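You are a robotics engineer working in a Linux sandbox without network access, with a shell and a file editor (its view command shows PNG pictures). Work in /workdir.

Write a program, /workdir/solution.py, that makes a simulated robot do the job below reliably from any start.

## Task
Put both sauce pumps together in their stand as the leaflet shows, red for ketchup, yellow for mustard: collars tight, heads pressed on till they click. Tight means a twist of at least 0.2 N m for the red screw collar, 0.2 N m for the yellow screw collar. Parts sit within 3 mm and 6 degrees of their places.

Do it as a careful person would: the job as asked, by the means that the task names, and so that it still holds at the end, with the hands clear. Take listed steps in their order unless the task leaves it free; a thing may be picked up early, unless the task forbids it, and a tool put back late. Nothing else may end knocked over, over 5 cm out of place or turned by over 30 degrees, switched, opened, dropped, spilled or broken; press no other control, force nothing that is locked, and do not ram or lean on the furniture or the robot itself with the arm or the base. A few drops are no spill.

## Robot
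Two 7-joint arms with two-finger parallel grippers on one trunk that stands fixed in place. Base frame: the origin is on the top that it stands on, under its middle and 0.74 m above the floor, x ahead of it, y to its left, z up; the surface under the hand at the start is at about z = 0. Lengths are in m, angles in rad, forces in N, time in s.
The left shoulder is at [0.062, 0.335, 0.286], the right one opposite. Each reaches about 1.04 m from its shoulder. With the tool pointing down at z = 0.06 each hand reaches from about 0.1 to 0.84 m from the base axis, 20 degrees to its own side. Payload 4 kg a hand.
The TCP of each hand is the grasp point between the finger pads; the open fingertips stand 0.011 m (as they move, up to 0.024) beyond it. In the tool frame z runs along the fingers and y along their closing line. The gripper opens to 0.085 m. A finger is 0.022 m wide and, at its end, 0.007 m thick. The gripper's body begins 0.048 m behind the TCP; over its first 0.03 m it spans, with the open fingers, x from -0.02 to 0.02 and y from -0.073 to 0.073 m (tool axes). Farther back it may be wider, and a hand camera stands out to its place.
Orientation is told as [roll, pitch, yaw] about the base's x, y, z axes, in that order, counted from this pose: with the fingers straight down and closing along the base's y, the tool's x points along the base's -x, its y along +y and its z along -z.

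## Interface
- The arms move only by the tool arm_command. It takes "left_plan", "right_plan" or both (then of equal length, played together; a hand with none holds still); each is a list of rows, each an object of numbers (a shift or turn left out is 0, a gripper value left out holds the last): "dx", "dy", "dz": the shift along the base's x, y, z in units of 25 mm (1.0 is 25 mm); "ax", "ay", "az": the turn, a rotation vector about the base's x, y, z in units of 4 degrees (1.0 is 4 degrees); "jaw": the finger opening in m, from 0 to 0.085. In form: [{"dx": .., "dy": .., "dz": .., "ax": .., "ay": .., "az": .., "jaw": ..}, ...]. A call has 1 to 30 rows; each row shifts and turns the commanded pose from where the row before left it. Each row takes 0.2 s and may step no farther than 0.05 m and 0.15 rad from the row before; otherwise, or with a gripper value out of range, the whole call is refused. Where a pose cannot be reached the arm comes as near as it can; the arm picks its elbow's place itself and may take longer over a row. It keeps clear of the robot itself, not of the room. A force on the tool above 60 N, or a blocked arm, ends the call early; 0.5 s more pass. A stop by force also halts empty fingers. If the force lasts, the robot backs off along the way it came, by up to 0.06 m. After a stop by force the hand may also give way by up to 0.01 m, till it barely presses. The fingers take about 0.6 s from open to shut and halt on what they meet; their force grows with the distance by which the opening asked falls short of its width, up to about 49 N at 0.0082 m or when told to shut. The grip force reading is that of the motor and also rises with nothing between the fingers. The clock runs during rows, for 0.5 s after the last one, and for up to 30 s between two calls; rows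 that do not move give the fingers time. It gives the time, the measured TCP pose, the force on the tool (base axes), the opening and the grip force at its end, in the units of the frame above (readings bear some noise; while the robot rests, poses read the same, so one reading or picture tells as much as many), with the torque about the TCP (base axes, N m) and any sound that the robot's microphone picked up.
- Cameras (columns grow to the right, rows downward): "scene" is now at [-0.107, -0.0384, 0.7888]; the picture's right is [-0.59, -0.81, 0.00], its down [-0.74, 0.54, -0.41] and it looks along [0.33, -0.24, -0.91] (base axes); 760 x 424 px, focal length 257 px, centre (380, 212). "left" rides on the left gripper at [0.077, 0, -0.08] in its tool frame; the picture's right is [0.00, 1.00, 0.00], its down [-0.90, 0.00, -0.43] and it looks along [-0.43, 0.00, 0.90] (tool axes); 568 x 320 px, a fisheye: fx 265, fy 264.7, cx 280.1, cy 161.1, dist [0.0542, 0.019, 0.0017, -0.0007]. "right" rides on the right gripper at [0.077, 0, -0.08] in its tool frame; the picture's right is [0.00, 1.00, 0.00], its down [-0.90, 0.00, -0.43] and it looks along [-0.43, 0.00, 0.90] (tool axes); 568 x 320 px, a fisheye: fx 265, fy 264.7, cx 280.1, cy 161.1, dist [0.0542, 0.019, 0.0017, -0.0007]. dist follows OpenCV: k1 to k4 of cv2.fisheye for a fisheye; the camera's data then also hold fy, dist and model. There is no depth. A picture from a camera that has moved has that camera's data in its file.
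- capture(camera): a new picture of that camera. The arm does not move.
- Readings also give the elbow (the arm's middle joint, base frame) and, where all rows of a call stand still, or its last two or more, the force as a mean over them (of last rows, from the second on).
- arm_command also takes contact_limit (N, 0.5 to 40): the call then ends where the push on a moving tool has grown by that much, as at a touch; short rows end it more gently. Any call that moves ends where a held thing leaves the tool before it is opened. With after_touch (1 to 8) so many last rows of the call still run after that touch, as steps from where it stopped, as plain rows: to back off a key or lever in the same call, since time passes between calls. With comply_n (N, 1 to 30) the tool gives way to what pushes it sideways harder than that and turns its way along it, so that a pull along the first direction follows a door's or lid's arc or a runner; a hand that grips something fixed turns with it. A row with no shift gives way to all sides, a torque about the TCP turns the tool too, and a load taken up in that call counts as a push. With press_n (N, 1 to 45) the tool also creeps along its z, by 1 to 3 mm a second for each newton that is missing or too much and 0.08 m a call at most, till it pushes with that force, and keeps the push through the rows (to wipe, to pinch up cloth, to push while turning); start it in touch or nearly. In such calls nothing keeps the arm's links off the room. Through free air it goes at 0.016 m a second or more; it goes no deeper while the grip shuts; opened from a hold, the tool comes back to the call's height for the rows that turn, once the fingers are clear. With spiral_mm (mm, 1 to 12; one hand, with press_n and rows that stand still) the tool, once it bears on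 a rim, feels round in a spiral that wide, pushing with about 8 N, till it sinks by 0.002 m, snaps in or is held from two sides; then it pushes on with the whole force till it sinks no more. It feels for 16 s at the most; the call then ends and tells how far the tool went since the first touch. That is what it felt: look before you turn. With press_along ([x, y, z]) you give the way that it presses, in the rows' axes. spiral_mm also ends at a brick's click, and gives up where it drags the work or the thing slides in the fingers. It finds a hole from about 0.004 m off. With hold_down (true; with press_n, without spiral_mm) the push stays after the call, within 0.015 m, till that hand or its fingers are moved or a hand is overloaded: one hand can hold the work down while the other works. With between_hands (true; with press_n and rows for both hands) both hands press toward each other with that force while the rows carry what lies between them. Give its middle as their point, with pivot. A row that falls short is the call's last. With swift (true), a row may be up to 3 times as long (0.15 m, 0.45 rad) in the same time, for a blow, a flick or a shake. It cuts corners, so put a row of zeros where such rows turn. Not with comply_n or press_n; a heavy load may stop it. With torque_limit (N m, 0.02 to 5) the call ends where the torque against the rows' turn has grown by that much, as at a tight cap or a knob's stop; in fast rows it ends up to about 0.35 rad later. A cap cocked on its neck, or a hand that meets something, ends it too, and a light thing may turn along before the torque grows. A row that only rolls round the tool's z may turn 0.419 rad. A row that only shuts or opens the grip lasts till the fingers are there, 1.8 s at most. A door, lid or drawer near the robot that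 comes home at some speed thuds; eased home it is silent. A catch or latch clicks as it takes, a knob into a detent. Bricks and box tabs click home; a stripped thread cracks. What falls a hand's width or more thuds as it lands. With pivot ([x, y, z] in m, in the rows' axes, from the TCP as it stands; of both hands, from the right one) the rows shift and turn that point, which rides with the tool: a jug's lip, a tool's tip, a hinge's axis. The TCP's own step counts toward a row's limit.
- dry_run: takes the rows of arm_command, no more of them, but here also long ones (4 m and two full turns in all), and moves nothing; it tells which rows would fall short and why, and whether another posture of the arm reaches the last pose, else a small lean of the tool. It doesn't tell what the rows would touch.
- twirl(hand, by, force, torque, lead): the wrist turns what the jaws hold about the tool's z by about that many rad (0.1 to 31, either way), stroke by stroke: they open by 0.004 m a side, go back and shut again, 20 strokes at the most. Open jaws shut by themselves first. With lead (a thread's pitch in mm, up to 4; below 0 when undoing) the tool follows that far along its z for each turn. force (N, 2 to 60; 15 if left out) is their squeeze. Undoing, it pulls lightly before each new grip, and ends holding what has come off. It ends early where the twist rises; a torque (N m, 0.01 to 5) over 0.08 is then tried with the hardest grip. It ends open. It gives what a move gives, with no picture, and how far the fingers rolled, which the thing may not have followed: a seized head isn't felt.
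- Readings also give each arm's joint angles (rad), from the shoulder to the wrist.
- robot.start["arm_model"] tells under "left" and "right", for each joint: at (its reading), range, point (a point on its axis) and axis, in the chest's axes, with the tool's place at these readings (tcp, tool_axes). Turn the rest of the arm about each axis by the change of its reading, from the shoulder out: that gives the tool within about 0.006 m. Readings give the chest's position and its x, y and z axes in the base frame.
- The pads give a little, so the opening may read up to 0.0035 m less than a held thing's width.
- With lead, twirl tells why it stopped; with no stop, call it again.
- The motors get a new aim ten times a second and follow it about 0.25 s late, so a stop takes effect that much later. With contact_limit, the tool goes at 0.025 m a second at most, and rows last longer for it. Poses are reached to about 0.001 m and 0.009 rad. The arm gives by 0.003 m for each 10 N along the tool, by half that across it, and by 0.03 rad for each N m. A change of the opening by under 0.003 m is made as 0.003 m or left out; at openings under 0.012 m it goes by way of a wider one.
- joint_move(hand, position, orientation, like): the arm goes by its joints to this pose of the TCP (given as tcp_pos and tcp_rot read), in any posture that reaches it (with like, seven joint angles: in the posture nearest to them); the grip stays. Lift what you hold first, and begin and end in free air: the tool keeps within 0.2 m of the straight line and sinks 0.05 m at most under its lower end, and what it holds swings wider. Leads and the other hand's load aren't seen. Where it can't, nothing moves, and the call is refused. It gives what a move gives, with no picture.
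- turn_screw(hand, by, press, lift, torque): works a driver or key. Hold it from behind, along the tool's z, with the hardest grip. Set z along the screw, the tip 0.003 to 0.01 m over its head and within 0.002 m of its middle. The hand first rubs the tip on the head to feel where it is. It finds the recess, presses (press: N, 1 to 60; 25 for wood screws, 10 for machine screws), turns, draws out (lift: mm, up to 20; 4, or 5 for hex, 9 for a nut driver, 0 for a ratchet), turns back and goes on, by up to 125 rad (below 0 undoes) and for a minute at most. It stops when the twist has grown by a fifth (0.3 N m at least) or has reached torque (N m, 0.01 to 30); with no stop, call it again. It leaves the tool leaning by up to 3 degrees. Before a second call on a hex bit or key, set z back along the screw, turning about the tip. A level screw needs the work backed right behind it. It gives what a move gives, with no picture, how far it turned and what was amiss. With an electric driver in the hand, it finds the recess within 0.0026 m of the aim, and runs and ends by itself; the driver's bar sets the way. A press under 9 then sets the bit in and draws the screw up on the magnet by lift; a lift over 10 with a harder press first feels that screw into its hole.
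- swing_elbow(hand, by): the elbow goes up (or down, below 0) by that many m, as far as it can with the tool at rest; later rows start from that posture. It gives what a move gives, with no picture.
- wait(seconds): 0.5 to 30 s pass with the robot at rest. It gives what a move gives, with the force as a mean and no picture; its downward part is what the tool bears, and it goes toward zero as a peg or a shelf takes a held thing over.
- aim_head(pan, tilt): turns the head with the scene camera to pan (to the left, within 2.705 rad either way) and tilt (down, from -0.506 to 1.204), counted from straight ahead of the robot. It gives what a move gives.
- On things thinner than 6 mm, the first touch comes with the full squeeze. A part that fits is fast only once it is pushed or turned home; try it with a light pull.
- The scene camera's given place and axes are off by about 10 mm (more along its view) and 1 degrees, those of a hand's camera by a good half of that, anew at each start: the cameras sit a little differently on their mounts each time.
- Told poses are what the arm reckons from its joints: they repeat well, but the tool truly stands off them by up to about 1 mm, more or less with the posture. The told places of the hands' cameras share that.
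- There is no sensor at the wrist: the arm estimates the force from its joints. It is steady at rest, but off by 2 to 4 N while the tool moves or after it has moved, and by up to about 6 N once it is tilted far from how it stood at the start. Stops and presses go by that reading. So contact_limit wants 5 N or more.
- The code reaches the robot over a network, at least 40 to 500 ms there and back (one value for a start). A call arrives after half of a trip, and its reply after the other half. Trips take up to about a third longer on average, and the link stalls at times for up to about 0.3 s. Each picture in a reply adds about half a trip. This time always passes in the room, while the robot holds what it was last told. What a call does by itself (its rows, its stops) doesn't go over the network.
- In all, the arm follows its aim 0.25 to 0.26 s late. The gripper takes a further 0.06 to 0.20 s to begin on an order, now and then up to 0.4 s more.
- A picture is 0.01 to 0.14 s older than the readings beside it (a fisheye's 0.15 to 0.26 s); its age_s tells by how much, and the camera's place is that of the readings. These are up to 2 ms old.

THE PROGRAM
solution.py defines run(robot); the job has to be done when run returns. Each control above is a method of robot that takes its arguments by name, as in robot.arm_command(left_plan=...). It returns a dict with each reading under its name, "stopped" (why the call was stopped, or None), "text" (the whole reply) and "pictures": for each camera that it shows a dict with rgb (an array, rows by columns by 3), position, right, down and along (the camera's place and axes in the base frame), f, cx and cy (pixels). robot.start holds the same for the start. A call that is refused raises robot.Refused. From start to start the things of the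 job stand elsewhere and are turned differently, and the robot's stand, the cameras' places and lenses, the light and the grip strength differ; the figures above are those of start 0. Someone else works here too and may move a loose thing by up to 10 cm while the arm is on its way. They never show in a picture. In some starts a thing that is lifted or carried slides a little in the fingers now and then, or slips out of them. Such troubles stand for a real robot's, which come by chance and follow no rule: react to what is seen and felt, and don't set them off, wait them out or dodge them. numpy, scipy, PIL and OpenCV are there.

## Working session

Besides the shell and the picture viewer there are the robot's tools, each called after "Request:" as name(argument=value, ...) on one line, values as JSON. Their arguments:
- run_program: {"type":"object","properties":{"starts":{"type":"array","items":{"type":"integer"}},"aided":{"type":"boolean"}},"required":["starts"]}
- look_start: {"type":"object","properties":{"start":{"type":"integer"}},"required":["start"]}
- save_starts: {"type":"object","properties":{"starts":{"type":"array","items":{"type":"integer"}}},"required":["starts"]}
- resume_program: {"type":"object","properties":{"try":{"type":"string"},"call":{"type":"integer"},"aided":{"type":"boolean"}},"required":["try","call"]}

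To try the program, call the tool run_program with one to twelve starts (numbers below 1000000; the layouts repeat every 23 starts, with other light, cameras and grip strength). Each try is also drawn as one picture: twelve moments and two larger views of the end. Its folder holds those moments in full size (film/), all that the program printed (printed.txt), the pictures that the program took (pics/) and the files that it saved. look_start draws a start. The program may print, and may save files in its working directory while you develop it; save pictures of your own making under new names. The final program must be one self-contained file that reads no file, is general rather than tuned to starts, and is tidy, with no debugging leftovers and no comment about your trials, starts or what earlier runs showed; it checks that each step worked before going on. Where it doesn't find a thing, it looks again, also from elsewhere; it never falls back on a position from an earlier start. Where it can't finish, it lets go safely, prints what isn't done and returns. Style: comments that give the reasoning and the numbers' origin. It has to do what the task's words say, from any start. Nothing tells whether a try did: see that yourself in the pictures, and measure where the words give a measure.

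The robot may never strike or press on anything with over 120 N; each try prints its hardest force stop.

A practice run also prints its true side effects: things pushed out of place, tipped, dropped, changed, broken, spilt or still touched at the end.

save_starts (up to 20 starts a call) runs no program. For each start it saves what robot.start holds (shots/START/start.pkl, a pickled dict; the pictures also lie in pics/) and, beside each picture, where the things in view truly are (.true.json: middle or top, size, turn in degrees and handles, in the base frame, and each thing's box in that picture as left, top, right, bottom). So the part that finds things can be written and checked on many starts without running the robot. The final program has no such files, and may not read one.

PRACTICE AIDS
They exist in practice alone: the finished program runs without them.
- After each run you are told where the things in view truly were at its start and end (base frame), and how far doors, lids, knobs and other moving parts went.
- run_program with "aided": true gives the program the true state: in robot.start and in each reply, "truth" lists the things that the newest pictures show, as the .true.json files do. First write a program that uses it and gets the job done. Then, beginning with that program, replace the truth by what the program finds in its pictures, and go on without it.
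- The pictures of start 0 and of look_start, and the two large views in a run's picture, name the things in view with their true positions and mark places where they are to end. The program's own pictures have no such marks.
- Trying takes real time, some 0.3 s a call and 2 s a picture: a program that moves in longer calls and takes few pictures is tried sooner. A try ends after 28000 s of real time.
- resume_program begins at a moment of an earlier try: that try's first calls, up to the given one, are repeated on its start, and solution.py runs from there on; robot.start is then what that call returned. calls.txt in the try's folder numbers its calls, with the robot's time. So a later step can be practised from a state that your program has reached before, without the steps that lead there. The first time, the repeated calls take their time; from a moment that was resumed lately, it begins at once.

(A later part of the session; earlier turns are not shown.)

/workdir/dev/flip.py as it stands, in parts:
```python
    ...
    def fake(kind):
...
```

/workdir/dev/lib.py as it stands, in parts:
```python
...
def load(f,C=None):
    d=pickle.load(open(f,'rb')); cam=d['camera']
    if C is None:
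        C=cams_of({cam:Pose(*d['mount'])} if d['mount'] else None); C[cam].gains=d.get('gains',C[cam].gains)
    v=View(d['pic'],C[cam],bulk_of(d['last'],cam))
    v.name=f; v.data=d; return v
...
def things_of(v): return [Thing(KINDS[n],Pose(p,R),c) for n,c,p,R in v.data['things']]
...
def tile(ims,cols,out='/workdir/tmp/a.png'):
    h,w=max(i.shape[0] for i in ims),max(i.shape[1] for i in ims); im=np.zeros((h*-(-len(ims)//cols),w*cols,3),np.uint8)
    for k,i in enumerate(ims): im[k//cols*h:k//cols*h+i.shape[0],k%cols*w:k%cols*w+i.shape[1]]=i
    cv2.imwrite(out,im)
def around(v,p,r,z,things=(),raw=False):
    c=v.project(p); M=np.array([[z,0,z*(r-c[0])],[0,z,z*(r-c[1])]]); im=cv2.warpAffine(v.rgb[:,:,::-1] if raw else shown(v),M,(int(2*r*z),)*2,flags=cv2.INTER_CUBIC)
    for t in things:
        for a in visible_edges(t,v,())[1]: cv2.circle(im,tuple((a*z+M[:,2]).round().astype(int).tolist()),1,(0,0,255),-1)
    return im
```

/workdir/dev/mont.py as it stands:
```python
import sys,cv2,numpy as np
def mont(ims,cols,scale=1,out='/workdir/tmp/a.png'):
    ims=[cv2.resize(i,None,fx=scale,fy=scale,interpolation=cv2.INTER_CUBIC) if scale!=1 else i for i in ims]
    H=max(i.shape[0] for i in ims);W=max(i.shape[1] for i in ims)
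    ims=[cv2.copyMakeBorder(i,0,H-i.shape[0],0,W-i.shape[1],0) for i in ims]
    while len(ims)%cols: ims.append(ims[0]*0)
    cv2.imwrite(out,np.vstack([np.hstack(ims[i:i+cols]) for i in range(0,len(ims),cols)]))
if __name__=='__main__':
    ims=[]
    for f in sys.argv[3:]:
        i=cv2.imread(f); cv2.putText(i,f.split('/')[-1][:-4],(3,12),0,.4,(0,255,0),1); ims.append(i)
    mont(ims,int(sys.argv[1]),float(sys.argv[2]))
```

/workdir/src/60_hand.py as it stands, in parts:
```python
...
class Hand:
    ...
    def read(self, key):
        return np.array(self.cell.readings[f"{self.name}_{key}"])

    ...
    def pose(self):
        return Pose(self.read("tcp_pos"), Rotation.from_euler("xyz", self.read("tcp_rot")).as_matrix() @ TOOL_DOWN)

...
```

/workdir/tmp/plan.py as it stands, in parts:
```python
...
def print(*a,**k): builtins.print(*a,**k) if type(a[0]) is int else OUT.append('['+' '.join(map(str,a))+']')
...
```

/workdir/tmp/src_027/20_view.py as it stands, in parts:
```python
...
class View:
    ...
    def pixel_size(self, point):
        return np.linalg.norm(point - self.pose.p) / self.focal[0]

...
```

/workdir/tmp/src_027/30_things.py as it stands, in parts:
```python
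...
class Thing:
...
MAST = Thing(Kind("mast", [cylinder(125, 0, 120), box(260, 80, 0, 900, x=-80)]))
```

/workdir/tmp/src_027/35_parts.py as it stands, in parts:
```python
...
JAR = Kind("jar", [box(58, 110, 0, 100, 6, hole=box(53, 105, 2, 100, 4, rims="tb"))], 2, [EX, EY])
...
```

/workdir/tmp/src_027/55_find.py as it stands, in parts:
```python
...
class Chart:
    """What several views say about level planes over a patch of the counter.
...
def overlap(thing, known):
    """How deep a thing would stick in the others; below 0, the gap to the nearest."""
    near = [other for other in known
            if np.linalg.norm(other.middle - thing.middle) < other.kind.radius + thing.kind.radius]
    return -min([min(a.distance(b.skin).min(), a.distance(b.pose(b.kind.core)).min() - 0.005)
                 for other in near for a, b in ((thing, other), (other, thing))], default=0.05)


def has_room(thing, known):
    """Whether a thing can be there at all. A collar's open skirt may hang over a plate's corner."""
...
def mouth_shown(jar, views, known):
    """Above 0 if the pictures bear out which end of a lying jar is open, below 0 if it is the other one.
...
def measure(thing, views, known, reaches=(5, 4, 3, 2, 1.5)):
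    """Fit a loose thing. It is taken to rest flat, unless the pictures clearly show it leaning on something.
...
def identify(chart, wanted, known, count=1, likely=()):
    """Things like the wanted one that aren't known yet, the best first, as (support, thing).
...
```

Request:
run_program(starts=[196,197,198,199,200,201,202,203,204,205,206,207])

```text
start 196: the program ran to its end; ended at 1634 s after 903 calls; force stops 0; side effects: none; picture: runs/027_start196/film.png
truly, at the start (base frame, m): sauce jar middle [0.207, -0.357, 0.05], turned -152.0 degrees; red jar lid middle [0.589, -0.53, 0.013], turned 160.0 degrees; pump barrel middle [0.586, -0.387, 0.057], turned 49.0 degrees; valve ball middle [0.413, -0.243, 0.027], turned 86.0 degrees; pump spring middle [0.421, -0.433, 0.02], turned -87.0 degrees; red plunger middle [0.317, -0.077, 0.033], turned -74.0 degrees; sauce jar middle [0.319, 0.356, 0.05], turned -4.0 degrees; yellow jar lid middle [0.57, 0.403, 0.013], turned 142.0 degrees; pump barrel middle [0.354, 0.166, 0.057], turned -23.0 degrees; valve ball middle [0.533, 0.128, 0.027], turned 96.0 degrees; pump spring middle [0.445, 0.272, 0.009], turned 7.0 degrees; yellow plunger middle [0.334, 0.072, 0.033], turned -68.0 degrees; red screw collar middle [0.331, -0.156, 0.012], turned -116.0 degrees; red pump head middle [0.557, -0.288, 0.015], turned 121.0 degrees; yellow screw collar middle [0.461, -0.097, 0.018], turned 123.0 degrees; yellow pump head middle [0.62, 0.097, 0.015], turned 27.0 degrees
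truly, at the end (base frame, m): sauce jar middle [0.451, -0.101, 0.056], turned -90.0 degrees; red jar lid middle [0.451, -0.101, 0.112], turned -91.0 degrees; red plunger middle [0.451, -0.101, 0.142], turned -100.0 degrees; sauce jar middle [0.449, 0.002, 0.056], turned -90.0 degrees; yellow jar lid middle [0.449, 0.002, 0.112], turned 90.0 degrees; yellow plunger middle [0.449, 0.002, 0.142], turned -95.0 degrees; red screw collar middle [0.451, -0.101, 0.125], turned -139.0 degrees; red pump head middle [0.482, -0.101, 0.177], turned 90.0 degrees; yellow screw collar middle [0.449, 0.002, 0.125], turned 127.0 degrees; yellow pump head middle [0.48, 0.002, 0.179], turned 90.0 degrees
red pump: done
yellow pump: done

start 197: the program ran to its end; ended at 1499 s after 847 calls; force stops 0; side effects: none; picture: runs/027_start197/film.png
truly, at the start (base frame, m): sauce jar middle [0.028, -0.11, 0.05], turned 107.0 degrees; red jar lid middle [-0.042, -0.213, 0.013], turned 100.0 degrees; pump barrel middle [0.287, -0.085, 0.023], turned 121.0 degrees; valve ball middle [0.26, -0.116, 0.027], turned 2.0 degrees; pump spring middle [0.349, -0.288, 0.02], turned -49.0 degrees; red plunger middle [0.254, 0.011, 0.033], turned -57.0 degrees; sauce jar middle [0.882, -0.055, 0.05], turned -165.0 degrees; yellow jar lid middle [0.908, -0.181, 0.013], turned 105.0 degrees; pump barrel middle [0.538, -0.02, 0.057], turned -99.0 degrees; pump spring middle [0.555, -0.25, 0.02], turned -90.0 degrees; yellow plunger middle [0.468, -0.289, 0.033], turned 143.0 degrees; red screw collar middle [0.211, -0.151, 0.019], turned -107.0 degrees; red pump head middle [0.192, -0.291, 0.015], turned 77.0 degrees; yellow screw collar middle [0.694, -0.027, 0.012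], turned 180.0 degrees; yellow pump head middle [0.725, -0.298, 0.015], turned -138.0 degrees; leaflet middle [0.373, 0.155, 0.133], turned 0.0 degrees
truly, at the end (base frame, m): sauce jar middle [0.397, -0.149, 0.056], turned 0.0 degrees; red jar lid middle [0.397, -0.149, 0.112], turned -1.0 degrees; red plunger middle [0.396, -0.149, 0.142], turned -97.0 degrees; sauce jar middle [0.503, -0.151, 0.056], turned -179.0 degrees; yellow jar lid middle [0.503, -0.151, 0.112], turned -180.0 degrees; yellow plunger middle [0.503, -0.151, 0.142], turned 164.0 degrees; red screw collar middle [0.397, -0.149, 0.125], turned -100.0 degrees; red pump head middle [0.396, -0.18, 0.178], turned -1.0 degrees; yellow screw collar middle [0.503, -0.151, 0.125], turned 172.0 degrees; yellow pump head middle [0.503, -0.182, 0.178], turned 0.0 degrees
red pump: done
yellow pump: done

start 198: the program ran to its end; ended at 1801 s after 975 calls; force stops 0; side effects: none; picture: runs/027_start198/film.png
truly, at the start (base frame, m): sauce jar middle [0.667, -0.245, 0.05], turned 145.0 degrees; red jar lid middle [0.777, -0.153, 0.013], turned -63.0 degrees; pump barrel middle [0.336, -0.147, 0.057], turned 40.0 degrees; valve ball middle [0.539, -0.095, 0.027], turned 144.0 degrees; pump spring middle [0.498, -0.224, 0.02], turned -156.0 degrees; red plunger middle [0.438, -0.325, 0.033], turned 73.0 degrees; sauce jar middle [0.359, 0.237, 0.05], turned 156.0 degrees; yellow jar lid middle [0.219, 0.359, 0.013], turned 147.0 degrees; pump barrel middle [0.429, 0.011, 0.063], turned 115.0 degrees; valve ball middle [0.258, 0.14, 0.027], turned 148.0 degrees; pump spring middle [0.491, 0.094, 0.02], turned -95.0 degrees; yellow plunger middle [0.407, 0.329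, 0.033], turned -79.0 degrees; red screw collar middle [0.872, -0.266, 0.012], turned 164.0 degrees; red pump head middle [0.666, -0.061, 0.015], turned -9.0 degrees; yellow screw collar middle [0.274, -0.03, 0.012], turned -94.0 degrees; yellow pump head middle [0.428, 0.157, 0.015], turned -19.0 degrees
truly, at the end (base frame, m): sauce jar middle [0.387, 0.036, 0.056], turned 136.0 degrees; red jar lid middle [0.461, -0.038, 0.112], turned -46.0 degrees; pump barrel middle [0.387, 0.036, 0.071], turned 65.0 degrees; red plunger middle [0.461, -0.039, 0.142], turned 112.0 degrees; sauce jar middle [0.461, -0.038, 0.056], turned 135.0 degrees; yellow jar lid middle [0.387, 0.037, 0.112], turned 136.0 degrees; pump barrel middle [0.461, -0.038, 0.071], turned 44.0 degrees; yellow plunger middle [0.387, 0.036, 0.142], turned -126.0 degrees; red screw collar middle [0.461, -0.038, 0.125], turned -139.0 degrees; red pump head middle [0.483, -0.017, 0.179], turned 134.0 degrees; yellow screw collar middle [0.387, 0.037, 0.125], turned -106.0 degrees; yellow pump head middle [0.408, 0.058, 0.179], turned 135.0 degrees
yellow jar: the jar is not where it was
yellow lid: the barrel is not where it was
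red barrel: the barrel lies otherwise than it seemed from afar
red barrel: the spring is not where it was
yellow spring: the spring slipped out of the fingers
red pump: done
yellow pump: done

start 199: the program ran to its end; ended at 1745 s after 992 calls; force stops 0; side effects: none; picture: runs/027_start199/film.png
truly, at the start (base frame, m): sauce jar middle [0.747, -0.413, 0.05], turned 3.0 degrees; red jar lid middle [0.923, -0.347, 0.013], turned -142.0 degrees; pump barrel middle [0.824, -0.168, 0.057], turned -114.0 degrees; valve ball middle [0.608, -0.236, 0.027], turned 115.0 degrees; pump spring middle [0.593, -0.11, 0.026], turned 42.0 degrees; red plunger middle [0.789, -0.11, 0.033], turned -112.0 degrees; sauce jar middle [0.112, 0.175, 0.05], turned -11.0 degrees; yellow jar lid middle [0.392, 0.246, 0.013], turned -10.0 degrees; pump barrel middle [0.496, 0.174, 0.057], turned -134.0 degrees; valve ball middle [0.341, 0.11, 0.027], turned 137.0 degrees; pump spring middle [0.243, -0.018, 0.02], turned -143.0 degrees; yellow plunger middle [0.556, 0.033, 0.033], turned 103.0 degrees; red screw collar middle [0.459, -0.211, 0.012], turned 148.0 degrees; red pump head middle [0.712, -0.056, 0.015], turned -180.0 degrees; yellow screw collar middle [0.192, 0.259, 0.012], turned -176.0 degrees; yellow pump head middle [0.267, 0.333, 0.015], turned 43.0 degrees
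truly, at the end (base frame, m): sauce jar middle [0.532, -0.107, 0.056], turned -44.0 degrees; red jar lid middle [0.532, -0.108, 0.112], turned -43.0 degrees; pump barrel middle [0.458, -0.034, 0.071], turned -23.0 degrees; valve ball middle [0.532, -0.107, 0.073], turned 72.0 degrees; pump spring middle [0.531, -0.108, 0.089], turned 45.0 degrees; red plunger middle [0.532, -0.108, 0.142], turned -56.0 degrees; sauce jar middle [0.458, -0.034, 0.056], turned 136.0 degrees; yellow jar lid middle [0.458, -0.034, 0.112], turned -45.0 degrees; pump barrel middle [0.532, -0.107, 0.071], turned -163.0 degrees; valve ball middle [0.458, -0.034, 0.073], turned 175.0 degrees; yellow plunger middle [0.458, -0.034, 0.142], turned 82.0 degrees; red screw collar middle [0.532, -0.108, 0.125], turned 150.0 degrees; red pump head middle [0.553, -0.086, 0.179], turned 135.0 degrees; yellow screw collar middle [0.458, -0.034, 0.125], turned 125.0 degrees; yellow pump head middle [0.479, -0.012, 0.179], turned 136.0 degrees
yellow barrel: the barrel slipped out of the fingers
yellow spring: the spring slipped out of the fingers
yellow spring: the spring is not where it was
red pump: done
yellow pump: done

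start 200: the program ran to its end; ended at 1943 s after 927 calls; force stops 0; side effects: none; picture: runs/027_start200/film.png
truly, at the start (base frame, m): sauce jar middle [0.696, -0.433, 0.05], turned 65.0 degrees; red jar lid middle [0.859, -0.194, 0.013], turned 107.0 degrees; pump barrel middle [0.648, -0.046, 0.057], turned 148.0 degrees; valve ball middle [0.681, -0.194, 0.027], turned 145.0 degrees; pump spring middle [0.47, -0.337, 0.02], turned -15.0 degrees; red plunger middle [0.597, -0.011, 0.008], turned 136.0 degrees; sauce jar middle [0.075, 0.158, 0.05], turned 39.0 degrees; yellow jar lid middle [0.315, 0.25, 0.013], turned 12.0 degrees; pump barrel middle [0.549, -0.162, 0.063], turned 47.0 degrees; valve ball middle [0.314, 0.016, 0.027], turned 133.0 degrees; pump spring middle [0.316, 0.412, 0.02], turned -173.0 degrees; yellow plunger middle [0.418, -0.151, 0.033], turned 29.0 degrees; red screw collar middle [0.46, -0.247, 0.012], turned 19.0 degrees; red pump head middle [0.735, -0.084, 0.015], turned -19.0 degrees; yellow screw collar middle [0.448, 0.068, 0.015], turned -38.0 degrees; yellow pump head middle [0.478, 0.165, 0.015], turned 0.0 degrees
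truly, at the end (base frame, m): sauce jar middle [0.531, -0.108, 0.056], turned 135.0 degrees; red jar lid middle [0.531, -0.109, 0.112], turned 135.0 degrees; red plunger middle [0.53, -0.109, 0.142], turned 126.0 degrees; sauce jar middle [0.457, -0.034, 0.056], turned -45.0 degrees; yellow jar lid middle [0.457, -0.035, 0.112], turned -45.0 degrees; yellow plunger middle [0.456, -0.036, 0.142], turned 57.0 degrees; red screw collar middle [0.531, -0.109, 0.125], turned 35.0 degrees; red pump head middle [0.551, -0.087, 0.179], turned 136.0 degrees; yellow screw collar middle [0.457, -0.035, 0.125], turned -63.0 degrees; yellow pump head middle [0.478, -0.014, 0.179], turned 135.0 degrees
yellow spring: the spring is not where it was
red pump: done
yellow pump: done

start 201: the program ran to its end; ended at 1457 s after 730 calls; force stops 0; side effects: none; picture: runs/027_start201/film.png
truly, at the start (base frame, m): sauce jar middle [0.746, -0.494, 0.05], turned 157.0 degrees; red jar lid middle [0.857, -0.318, 0.013], turned -132.0 degrees; pump barrel middle [0.684, -0.134, 0.057], turned -50.0 degrees; valve ball middle [0.622, -0.183, 0.027], turned 127.0 degrees; pump spring middle [0.458, -0.164, 0.02], turned 130.0 degrees; red plunger middle [0.522, -0.416, 0.033], turned -5.0 degrees; sauce jar middle [0.403, 0.181, 0.05], turned 58.0 degrees; yellow jar lid middle [0.281, 0.272, 0.013], turned 3.0 degrees; pump barrel middle [0.184, 0.198, 0.057], turned -108.0 degrees; valve ball middle [0.37, 0.025, 0.027], turned 134.0 degrees; pump spring middle [0.166, 0.355, 0.02], turned 148.0 degrees; yellow plunger middle [0.349, -0.149, 0.033], turned 34.0 degrees; red screw collar middle [0.768, -0.34, 0.012], turned -168.0 degrees; red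 pump head middle [0.803, -0.182, 0.015], turned 11.0 degrees; yellow screw collar middle [0.158, 0.066, 0.012], turned 123.0 degrees; yellow pump head middle [0.663, -0.036, 0.015], turned -138.0 degrees
truly, at the end (base frame, m): sauce jar middle [0.746, -0.494, 0.05], turned 157.0 degrees; red jar lid middle [0.355, 0.239, 0.013], turned -46.0 degrees; valve ball middle [0.622, -0.183, 0.027], turned 127.0 degrees; pump spring middle [0.457, -0.034, 0.089], turned 176.0 degrees; red plunger middle [0.522, -0.416, 0.033], turned -5.0 degrees; sauce jar middle [0.457, -0.034, 0.056], turned 135.0 degrees; yellow jar lid middle [0.457, -0.034, 0.112], turned -45.0 degrees; pump barrel middle [0.184, 0.198, 0.057], turned -108.0 degrees; valve ball middle [0.457, -0.034, 0.073], turned 27.0 degrees; pump spring middle [0.166, 0.355, 0.02], turned 148.0 degrees; yellow plunger middle [0.456, -0.034, 0.142], turned 49.0 degrees; red screw collar middle [0.768, -0.34, 0.012], turned -168.0 degrees; red pump head middle [0.44, 0.16, 0.015], turned 135.0 degrees; yellow screw collar middle [0.457, -0.034, 0.125], turned 67.0 degrees; yellow pump head middle [0.478, -0.012, 0.18], turned 136.0 degrees
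red jar: the jar slipped out of the fingers
red jar: the red head lies otherwise than it seemed from afar
red jar: the jar lies otherwise than it seemed from afar
red jar: the jar lies otherwise than it seemed from afar
red jar: the jar lies otherwise than it seemed from afar
red jar: the jar lies otherwise than it seemed from afar
red jar: the jar lies otherwise than it seemed from afar
red jar: the jar is not where it was
yellow lid: the yellow lid is not where it was
yellow barrel: the barrel is not where it was
red pump: not done: jar, lid, barrel, ball, spring, plunger, collar, head
yellow pump: done

start 202: the program ran to its end; ended at 1589 s after 987 calls; force stops 0; side effects: none; picture: runs/027_start202/film.png
truly, at the start (base frame, m): sauce jar middle [0.812, -0.369, 0.05], turned 180.0 degrees; red jar lid middle [0.701, 0.0, 0.013], turned 58.0 degrees; pump barrel middle [0.649, -0.427, 0.057], turned 7.0 degrees; valve ball middle [0.66, -0.164, 0.027], turned 133.0 degrees; pump spring middle [0.79, -0.088, 0.02], turned -78.0 degrees; red plunger middle [0.465, -0.212, 0.033], turned 76.0 degrees; sauce jar middle [0.365, 0.297, 0.05], turned -114.0 degrees; yellow jar lid middle [0.174, 0.261, 0.013], turned 143.0 degrees; pump barrel middle [0.374, -0.133, 0.057], turned -35.0 degrees; valve ball middle [0.375, 0.128, 0.027], turned 168.0 degrees; pump spring middle [0.481, -0.034, 0.026], turned -62.0 degrees; yellow plunger middle [0.466, 0.161, 0.033], turned 76.0 degrees; red screw collar middle [0.63, -0.054, 0.012], turned -76.0 degrees; red pump head middle [0.539, -0.416, 0.015], turned -31.0 degrees; yellow screw collar middle [0.231, -0.001, 0.012], turned 29.0 degrees; yellow pump head middle [0.565, 0.122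, 0.015], turned -80.0 degrees
truly, at the end (base frame, m): sauce jar middle [0.458, -0.034, 0.056], turned -45.0 degrees; red jar lid middle [0.531, -0.108, 0.112], turned 134.0 degrees; red plunger middle [0.53, -0.109, 0.142], turned 82.0 degrees; sauce jar middle [0.531, -0.108, 0.056], turned -45.0 degrees; yellow jar lid middle [0.458, -0.034, 0.112], turned 135.0 degrees; yellow plunger middle [0.457, -0.034, 0.142], turned 58.0 degrees; red screw collar middle [0.531, -0.108, 0.125], turned -83.0 degrees; red pump head middle [0.552, -0.087, 0.18], turned 135.0 degrees; yellow screw collar middle [0.458, -0.034, 0.125], turned -7.0 degrees; yellow pump head middle [0.478, -0.012, 0.178], turned 135.0 degrees
red jar: no hand can move the spring
red jar: the jar slipped out of the fingers
yellow head: the yellow head is not where it was
red pump: done
yellow pump: done

start 203: the program ran to its end; ended at 1513 s after 913 calls; force stops 0; side effects: none; picture: runs/027_start203/film.png
truly, at the start (base frame, m): sauce jar middle [0.719, -0.49, 0.05], turned -124.0 degrees; red jar lid middle [0.872, -0.367, 0.013], turned -67.0 degrees; pump barrel middle [0.406, 0.021, 0.057], turned 158.0 degrees; valve ball middle [0.603, -0.179, 0.027], turned 141.0 degrees; pump spring middle [0.856, -0.268, 0.02], turned -34.0 degrees; red plunger middle [0.603, -0.372, 0.033], turned 68.0 degrees; sauce jar middle [0.427, 0.185, 0.05], turned -160.0 degrees; yellow jar lid middle [0.286, 0.267, 0.013], turned 44.0 degrees; pump barrel middle [0.552, 0.056, 0.057], turned -73.0 degrees; valve ball middle [0.35, 0.06, 0.027], turned 135.0 degrees; pump spring middle [0.449, 0.275, 0.02], turned 14.0 degrees; yellow plunger middle [0.475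, 0.092, 0.033], turned 102.0 degrees; red screw collar middle [0.648, -0.04, 0.012], turned -96.0 degrees; red pump head middle [0.747, -0.136, 0.015], turned -3.0 degrees; yellow screw collar middle [0.229, 0.041, 0.018], turned -70.0 degrees; yellow pump head middle [0.127, 0.15, 0.015], turned 128.0 degrees
truly, at the end (base frame, m): sauce jar middle [0.458, -0.034, 0.056], turned 136.0 degrees; red jar lid middle [0.532, -0.108, 0.112], turned -45.0 degrees; pump barrel middle [0.531, -0.108, 0.07], turned 151.0 degrees; valve ball middle [0.531, -0.108, 0.073], turned 130.0 degrees; pump spring middle [0.458, -0.035, 0.089], turned -45.0 degrees; red plunger middle [0.531, -0.108, 0.142], turned 117.0 degrees; sauce jar middle [0.532, -0.108, 0.056], turned 136.0 degrees; yellow jar lid middle [0.458, -0.035, 0.112], turned -44.0 degrees; pump barrel middle [0.457, -0.034, 0.07], turned -61.0 degrees; pump spring middle [0.531, -0.108, 0.089], turned -24.0 degrees; red screw collar middle [0.532, -0.108, 0.125], turned -99.0 degrees; red pump head middle [0.553, -0.086, 0.179], turned 135.0 degrees; yellow screw collar middle [0.458, -0.035, 0.125], turned -121.0 degrees; yellow pump head middle [0.48, -0.013, 0.178], turned 135.0 degrees
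red head: joint_move was refused: it found no way there; nothing moved
red pump: done
yellow pump: done

start 204: the program ran to its end; ended at 2069 s after 1140 calls; force stops 0; side effects: none; picture: runs/027_start204/film.png
truly, at the start (base frame, m): sauce jar middle [1.016, 0.037, 0.05], turned 108.0 degrees; red jar lid middle [1.031, 0.203, 0.013], turned -168.0 degrees; pump barrel middle [0.637, 0.017, 0.057], turned -149.0 degrees; pump spring middle [0.714, 0.229, 0.02], turned 74.0 degrees; red plunger middle [0.728, 0.286, 0.033], turned -115.0 degrees; sauce jar middle [0.119, 0.057, 0.05], turned -174.0 degrees; yellow jar lid middle [0.202, 0.33, 0.013], turned 144.0 degrees; pump barrel middle [0.367, -0.019, 0.057], turned -54.0 degrees; valve ball middle [0.328, 0.154, 0.027], turned 147.0 degrees; pump spring middle [0.078, 0.212, 0.02], turned -52.0 degrees; yellow plunger middle [0.393, 0.214, 0.033], turned 0.0 degrees; red screw collar middle [0.684, 0.119, 0.015], turned -167.0 degrees; red pump head middle [0.558, 0.031, 0.015], turned -154.0 degrees; yellow screw collar middle [0.403, 0.312, 0.012], turned -103.0 degrees; yellow pump head middle [0.529, 0.265, 0.015], turned 123.0 degrees; drying board middle [0.27, 0.157, 0.02], turned 147.0 degrees
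truly, at the end (base frame, m): sauce jar middle [0.498, 0.149, 0.056], turned -179.0 degrees; red jar lid middle [0.602, 0.15, 0.112], turned 1.0 degrees; sauce jar middle [0.602, 0.15, 0.056], turned 1.0 degrees; yellow jar lid middle [0.498, 0.149, 0.112], turned 0.0 degrees; yellow plunger middle [0.498, 0.149, 0.142], turned 4.0 degrees; red screw collar middle [0.602, 0.15, 0.125], turned -175.0 degrees; red pump head middle [0.601, 0.181, 0.178], turned -179.0 degrees; yellow screw collar middle [0.498, 0.149, 0.125], turned -124.0 degrees; yellow pump head middle [0.497, 0.18, 0.178], turned -180.0 degrees
yellow jar: the jar slipped out of the fingers
yellow jar: the fingers met something on their way to the jar
red lid: the red lid lies otherwise than it seemed from afar
red lid: the red lid slipped out of the fingers
red plunger: the red plunger slipped out of the fingers
red plunger: the red plunger slipped out of the fingers
red plunger: joint_move was refused: it found no way there; nothing moved
red pump: done
yellow pump: done

start 205: the program ran to its end; ended at 1315 s after 808 calls; force stops 0; side effects: none; picture: runs/027_start205/film.png
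truly, at the start (base frame, m): sauce jar middle [0.826, -0.383, 0.05], turned -6.0 degrees; red jar lid middle [0.871, -0.225, 0.013], turned -127.0 degrees; pump barrel middle [0.83, -0.137, 0.057], turned -137.0 degrees; valve ball middle [0.601, -0.237, 0.027], turned 136.0 degrees; pump spring middle [0.468, -0.211, 0.02], turned 139.0 degrees; red plunger middle [0.492, -0.256, 0.033], turned 151.0 degrees; sauce jar middle [0.453, 0.141, 0.05], turned 56.0 degrees; yellow jar lid middle [0.299, 0.268, 0.013], turned 140.0 degrees; pump barrel middle [0.672, -0.129, 0.057], turned 62.0 degrees; valve ball middle [0.354, 0.056, 0.027], turned 137.0 degrees; pump spring middle [0.418, -0.183, 0.02], turned 103.0 degrees; yellow plunger middle [0.578, 0.127, 0.033], turned -37.0 degrees; red screw collar middle [0.739, -0.099, 0.012], turned -5.0 degrees; red pump head middle [0.574, -0.493, 0.015], turned 26.0 degrees; yellow screw collar middle [0.366, -0.141, 0.012], turned 82.0 degrees; yellow pump head middle [0.532, 0.055, 0.015], turned 101.0 degrees
truly, at the end (base frame, m): sauce jar middle [0.458, -0.034, 0.056], turned 136.0 degrees; red jar lid middle [0.532, -0.107, 0.112], turned -46.0 degrees; pump barrel middle [0.458, -0.034, 0.07], turned -72.0 degrees; pump spring middle [0.457, -0.034, 0.089], turned 136.0 degrees; red plunger middle [0.532, -0.107, 0.142], turned 170.0 degrees; sauce jar middle [0.532, -0.107, 0.056], turned -45.0 degrees; yellow jar lid middle [0.458, -0.034, 0.112], turned 136.0 degrees; pump barrel middle [0.532, -0.107, 0.07], turned 57.0 degrees; valve ball middle [0.532, -0.107, 0.073], turned 114.0 degrees; pump spring middle [0.531, -0.106, 0.089], turned 91.0 degrees; yellow plunger middle [0.458, -0.035, 0.142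], turned -31.0 degrees; red screw collar middle [0.532, -0.107, 0.125], turned 17.0 degrees; red pump head middle [0.554, -0.085, 0.178], turned 134.0 degrees; yellow screw collar middle [0.458, -0.034, 0.125], turned 68.0 degrees; yellow pump head middle [0.479, -0.013, 0.179], turned 136.0 degrees
red pump: done
yellow pump: done

start 206: the program ran to its end; ended at 1603 s after 947 calls; force stops 0; side effects: none; picture: runs/027_start206/film.png
truly, at the start (base frame, m): sauce jar middle [0.843, -0.345, 0.05], turned 121.0 degrees; red jar lid middle [0.926, -0.259, 0.013], turned 39.0 degrees; pump barrel middle [0.548, -0.212, 0.057], turned -157.0 degrees; valve ball middle [0.635, -0.221, 0.027], turned 142.0 degrees; pump spring middle [0.689, -0.092, 0.02], turned 86.0 degrees; red plunger middle [0.465, -0.114, 0.039], turned -162.0 degrees; sauce jar middle [0.069, 0.203, 0.05], turned 38.0 degrees; yellow jar lid middle [0.512, 0.131, 0.013], turned -84.0 degrees; pump barrel middle [0.384, -0.169, 0.057], turned -69.0 degrees; valve ball middle [0.352, 0.079, 0.027], turned 130.0 degrees; pump spring middle [0.323, 0.219, 0.02], turned -69.0 degrees; yellow plunger middle [0.303, -0.049, 0.033], turned -1.0 degrees; red screw collar middle [0.746, -0.126, 0.012], turned 6.0 degrees; red pump head middle [0.602, -0.371, 0.015], turned 48.0 degrees; yellow screw collar middle [0.246, -0.01, 0.012], turned -137.0 degrees; yellow pump head middle [0.583, -0.005, 0.015], turned 76.0 degrees
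truly, at the end (base frame, m): sauce jar middle [0.532, -0.106, 0.056], turned 135.0 degrees; red jar lid middle [0.532, -0.106, 0.112], turned 135.0 degrees; pump barrel middle [0.459, -0.034, 0.071], turned -123.0 degrees; valve ball middle [0.532, -0.106, 0.073], turned 131.0 degrees; pump spring middle [0.532, -0.106, 0.089], turned 86.0 degrees; sauce jar middle [0.459, -0.034, 0.056], turned 136.0 degrees; yellow jar lid middle [0.459, -0.033, 0.112], turned -45.0 degrees; red screw collar middle [0.532, -0.106, 0.125], turned -3.0 degrees; red pump head middle [0.553, -0.084, 0.178], turned 135.0 degrees; yellow screw collar middle [0.459, -0.033, 0.125], turned -168.0 degrees; yellow pump head middle [0.48, -0.012, 0.179], turned 135.0 degrees
red pump: done
yellow pump: done

start 207: the program ran to its end; ended at 1389 s after 818 calls; force stops 0; side effects: none; picture: runs/027_start207/film.png
truly, at the start (base frame, m): sauce jar middle [0.066, -0.161, 0.05], turned -20.0 degrees; red jar lid middle [0.207, -0.29, 0.013], turned 89.0 degrees; pump barrel middle [0.529, -0.284, 0.057], turned -83.0 degrees; valve ball middle [0.33, -0.11, 0.027], turned 15.0 degrees; pump spring middle [0.266, 0.001, 0.009], turned -5.0 degrees; red plunger middle [0.466, -0.03, 0.033], turned -17.0 degrees; sauce jar middle [0.955, -0.11, 0.05], turned -165.0 degrees; yellow jar lid middle [0.922, -0.297, 0.013], turned 79.0 degrees; pump barrel middle [1.05, -0.125, 0.057], turned 43.0 degrees; pump spring middle [0.586, -0.273, 0.02], turned -169.0 degrees; yellow plunger middle [0.789, -0.361, 0.033], turned -121.0 degrees; red screw collar middle [0.419, -0.121, 0.015], turned 98.0 degrees; red pump head middle [0.362, -0.288, 0.015], turned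 175.0 degrees; yellow screw collar middle [0.554, -0.048, 0.012], turned 71.0 degrees; yellow pump head middle [0.762, -0.209, 0.015], turned 124.0 degrees; leaflet middle [0.418, 0.161, 0.133], turned -20.0 degrees
truly, at the end (base frame, m): sauce jar middle [0.602, -0.15, 0.056], turned 1.0 degrees; red jar lid middle [0.498, -0.149, 0.112], turned -179.0 degrees; pump barrel middle [0.498, -0.149, 0.07], turned -59.0 degrees; valve ball middle [0.602, -0.15, 0.073], turned -1.0 degrees; pump spring middle [0.601, -0.149, 0.089], turned 16.0 degrees; red plunger middle [0.498, -0.149, 0.142], turned -24.0 degrees; sauce jar middle [0.498, -0.149, 0.056], turned -179.0 degrees; yellow jar lid middle [0.602, -0.15, 0.112], turned 179.0 degrees; pump barrel middle [0.602, -0.15, 0.07], turned -2.0 degrees; pump spring middle [0.499, -0.149, 0.089], turned -152.0 degrees; yellow plunger middle [0.602, -0.15, 0.142], turned -75.0 degrees; red screw collar middle [0.498, -0.149, 0.125], turned 64.0 degrees; red pump head middle [0.498, -0.18, 0.178], turned 0.0 degrees; yellow screw collar middle [0.602, -0.15, 0.125], turned 50.0 degrees; yellow pump head middle [0.602, -0.181, 0.178], turned 0.0 degrees
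red pump: done
yellow pump: done
```

```bash
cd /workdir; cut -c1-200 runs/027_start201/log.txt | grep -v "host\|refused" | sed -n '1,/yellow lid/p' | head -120
```

```text
95s #54 v15 gather 20 wanted; lost spring spring
202s #95 v27 gather 2 wanted; lost spring | spring [166 356 20] 0
226s #108 v31 gather 1 wanted; lost | spring [457 -163 20] 0
226s #108 v31 survey stand [495.3 -69.8 -0.1][-0.1 0.0 135.1] mounts [-4.2 -4.0 2.6][-0.2 0.0 -0.4] [7.1 -2.8 -1.2][-0.2 -0.0 -0.1] lost
228s #109 v31 ===== red jar cpu 87
228s #109 v31  take jar right [403 183 50] lean 0 cost 0 grip 0 open 78
236s #112 v32   review jar True 0.86/238 moved [-0.2 -0.8 -0.1] 
240s #115 v33   review jar True 0.84/256 moved [-0.1 -0.1 -0.0] 
245s #119 v34   review jar True 0.76/199 moved [0.1 -0.1 -0.0] 
253s #125 v35   load 0.77/162 moved [-0.3 -0.0 0.0] [0.2 -0.3 -0.0] 
253s #125 v35  taken, gap [58.0]
253s #125 v35  leave jar at stand [532 -107 6] lean 0 drop 0
258s #126 v35     joint_move {'hand': 'right'} STOP stopped (right hand): the held thing left the tool HEARD thud, thud [-0.8 -0.5 0.8]
258s #126 v35 TROUBLE the jar slipped out of the fingers
259s #127 v35 ===== red jar cpu 88
279s #140 v39   review barrel False 0.02/317 moved [0.0 0.0 0.0] 
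279s #140 v39 gather 2 wanted; lost barrel | jar [732 -231 36] 81
325s #152 v42   review jar True 0.40/1009 moved [0.1 -0.0 -0.5] 
348s #165 v46 gather 1 wanted; lost barrel
380s #179 v50 gather 1 wanted; lost barrel
380s #179 v50  take red head right [804 -180 15] lean 15 cost 1 grip 3 open 56
416s #185 v51   review jar True 0.48/94 moved [-0.4 -1.2 4.7] 
416s #185 v51   review red head True 0.92/70 moved [6.3 2.3 0.0] 
416s #185 v51 TROUBLE the red head lies otherwise than it seemed from afar
418s #186 v51 ===== red jar cpu 146
418s #186 v51  take jar right [732 -233 40] lean 17 cost 23 grip 31 open 12
430s #190 v52   review jar True 0.44/105 moved [2.3 0.0 -1.5] 
430s #190 v52 TROUBLE the jar lies otherwise than it seemed from afar
434s #191 v52 ===== red jar cpu 149
434s #191 v52  take jar right [734 -233 39] lean 30 cost 7 grip 31 open 12
440s #194 v53   review jar True 0.51/104 moved [-0.7 -1.7 2.0] 
440s #194 v53 TROUBLE the jar lies otherwise than it seemed from afar
442s #195 v53 ===== red jar cpu 151
442s #195 v53  take jar right [733 -234 41] lean 45 cost 10 grip 27 open 22
445s #198 v54   review jar True 0.36/168 moved [-3.6 -1.6 0.9] 
448s #201 v55   review jar True 0.32/206 moved [-0.5 0.5 -2.9] 
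448s #201 v55 TROUBLE the jar lies otherwise than it seemed from afar
452s #202 v55 ===== red jar cpu 151
452s #202 v55  take jar right [729 -236 39] lean 30 cost 14 grip 31 open 12
457s #205 v56   review jar True 0.52/100 moved [-0.2 3.8 1.3] 
457s #205 v56 TROUBLE the jar lies otherwise than it seemed from afar
459s #206 v56 ===== red jar cpu 154
459s #206 v56  take red head left [810 -178 15] lean 45 cost 12 grip 10 open 56
484s #213 v57   review jar True 0.44/147 moved [2.7 1.3 -1.3] 
484s #213 v57   review red head True 0.96/75 moved [0.4 0.4 0.0] 
488s #216 v58   review jar True 0.43/159 moved [-0.6 0.9 -0.6] 
488s #216 v58   review red head True 0.95/71 moved [0.2 0.1 0.0] 
495s #220 v59   review red lid True 0.49/56 moved [0.6 -3.1 -0.1] 
495s #220 v59   review red head True 0.93/71 moved [0.3 -0.1 0.0] 
504s #226 v60   load 0.84/63 moved [1.0 -0.1 -0.0] [0.1 0.1 -0.1] 
504s #226 v60  taken, gap [35.1]
504s #226 v60  leave red head at head [418 138 0] lean 45 drop 0
520s #234 v61   load 0.90/64 moved [0.7 -0.3 -0.0] [-0.1 0.2 0.3] 
523s #237 v62   load 0.87/64 moved [-0.1 -0.0 -0.1] [0.0 0.2 0.0] 
527s #239 v62   lower True from [-0.1 0.1 4.9][0.1 -0.1 -0.1] M[0.14 0.27 0.05] to [-0.3 0.1 1.4] F [3.8 -1.0 4.0]
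532s #242 v62  drag right [731 -229 38] mouth [0.29 -0.96 0.01] lean 14 by [0 100 0] 0
547s #246 v63   review jar True 0.52/102 moved [-1.1 2.6 -0.2] 
551s #249 v64   review jar True 0.48/80 moved [0.2 -0.4 0.2] 
556s #253 v65   review jar True 0.42/89 moved [-2.1 -0.6 0.7] 
556s #253 v65 TROUBLE the jar lies otherwise than it seemed from afar
559s #254 v65 ===== red jar cpu 168
559s #254 v65  take jar right [728 -228 39] lean 30 cost 15 grip 31 open 12
569s #258 v66   review jar True 0.38/96 moved [0.4 -0.5 -0.0] 
572s #261 v67   review jar False 0.22/99 moved [0.0 0.0 0.0] 
572s #261 v67 TROUBLE the jar is not where it was
576s #262 v67 ===== yellow jar cpu 171
594s #274 v71 gather 2 wanted; lost | barrel [801 -219 13] 86 | jar [727 -232 37] 80
634s #283 v74   review jar True 0.55/1324 moved [0.3 0.1 0.3] 
634s #283 v74  take jar right [727 -232 37] lean 35 cost 4 grip 27 open 22
644s #286 v75   review jar True 0.66/184 moved [1.0 -0.3 -2.9] 
648s #289 v76   review jar True 0.61/195 moved [0.6 -0.4 0.4] 
656s #294 v77   review jar True 0.62/188 moved [0.0 -0.3 1.2] 
665s #301 v78   load 0.69/172 moved [1.2 0.1 -0.5] [-0.3 0.3 -0.8] 
665s #301 v78  taken, gap [2.9]
665s #301 v78  leave jar at stand [459 -33 6] lean 45 drop 0
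678s #308 v79   load 0.74/174 moved [0.0 -0.0 0.2] [-0.0 -0.4 0.0] 
680s #311 v80   load 0.79/171 moved [0.1 0.1 -0.0] [-0.1 -0.2 0.1] 
696s #319 v80   tip_in True to [0.6 -0.6 0.7] [-0.2 -0.3 -0.1] F [0.3 -2.1 0.6] M [0.01 -0.20 0.29]
709s #328 v82   inspect jar [1.2 0.1 -0.5][-1.0 0.4 179.4] 
710s #329 v82 ===== yellow lid cpu 201
```

```bash
cd /workdir && cat > tmp/m1.py <<'E'
exec(open('/workdir/dev/lib.py').read())
ims=[]; c=np.array([.73,-.232,.037])
for n,m in ((36,40),(37,40),(38,40),(39,40),(40,40),(41,41),(42,42),(52,53),(68,72),(69,72),(72,72),(73,73)):
    v=load(f'runs/027_start201/v{n:03d}.pkl'); T=[t for t in things_of(load(f'runs/027_start201/v{m:03d}.pkl')) if t.kind is JAR and t.pose.lies]
    r=0.12/v.pixel_size(c); ims.append(around(v,c,r,160/r,T)); print(n,T[0].pose.axis,T[0].pose.R[2])
tile(ims,4)
E
python tmp/m1.py
```

```text
36 [ 0.269 -0.95   0.158] [0.974 0.164 0.158]
37 [ 0.269 -0.95   0.158] [0.974 0.164 0.158]
38 [ 0.269 -0.95   0.158] [0.974 0.164 0.158]
39 [ 0.269 -0.95   0.158] [0.974 0.164 0.158]
40 [ 0.269 -0.95   0.158] [0.974 0.164 0.158]
41 [ 0.269 -0.95   0.158] [0.974 0.164 0.158]
42 [ 0.269 -0.95   0.158] [0.974 0.164 0.158]
52 [ 0.282 -0.959  0.   ] [-1. -0.  0.]
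68 [-0.95  -0.265  0.165] [ 0.986 -0.008  0.165]
69 [-0.95  -0.265  0.165] [ 0.986 -0.008  0.165]
72 [-0.95  -0.265  0.165] [ 0.986 -0.008  0.165]
73 [-0.95  -0.265  0.165] [ 0.986 -0.008  0.165]
```

View /workdir/tmp/a.png

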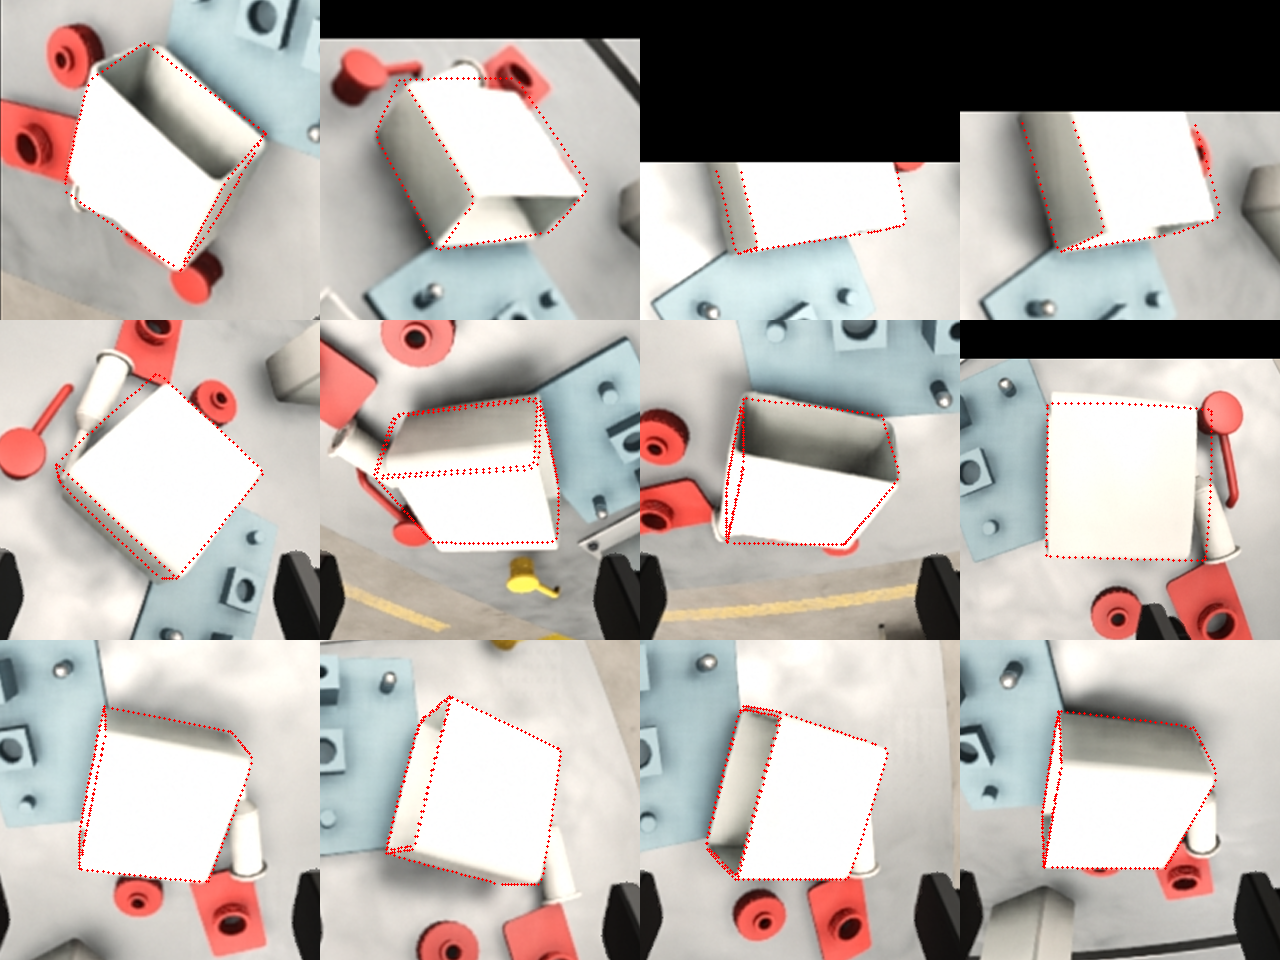

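```bash
cd /workdir && cat > tmp/m4.py <<'E'
exec(open('/workdir/tmp/fake.py').read())
run='027_start201'; c=np.array([.727,-.232,.037])
true=[t for t in things_of(load(f'runs/{run}/v076.pkl')) if t.kind is JAR and t.pose.lies][0]
for a,b in ((36,40),(36,43)):
    vs=[load(f'runs/{run}/v{n:03d}.pkl') for n in range(a,b)]
    known=[MAST,*[t for t in things_of(load(f'runs/{run}/v040.pkl')) if not(t.kind is JAR and t.pose.lies)]]
    m=measure(true,vs,known); print(a,b,f'{m[1]:.2f}',(1000*(m[0].middle-c)).round(),m[0].pose.R[2],has_room(m[0],known),[(str(k),round(1000*overlap(m[0],[k]),1)) for k in known if overlap(m[0],[k])>-.005],mouth_shown(m[0],vs,known))
    chart=Chart(vs,c-.28,c+.32,known)
    print([(round(s,2),(1000*(t.middle-c)).round(),t.pose.R[2],t.pose.axis) for s,t in identify(chart,Thing(JAR),known,2)[:2]])
E
python tmp/m4.py
```

```text
36 40 0.55 [ 1. -0. -1.] [-0.986 -0.007  0.166] True [('board', np.float64(-0.2))] 0.6
[(np.float64(0.53), array([0., 1., 0.]), array([0.987, 0.008, 0.162]), array([-0.95 , -0.269,  0.162])), (np.float64(0.19), array([-33., 105.,  -4.]), array([-0.998,  0.06 ,  0.031]), array([-0.919, -0.393,  0.031]))]
36 43 0.60 [ 1.  0. -0.] [-0.986 -0.005  0.165] True [('board', np.float64(-0.9))] 0.90000004
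[(np.float64(0.59), array([1., 0., 0.]), array([ 0.988, -0.001,  0.155]), array([-0.952, -0.264,  0.155])), (np.float64(0.15), array([  29., -101.,   -6.]), array([ 0.989, -0.145,  0.038]), array([-0.217,  0.976,  0.038]))]
```

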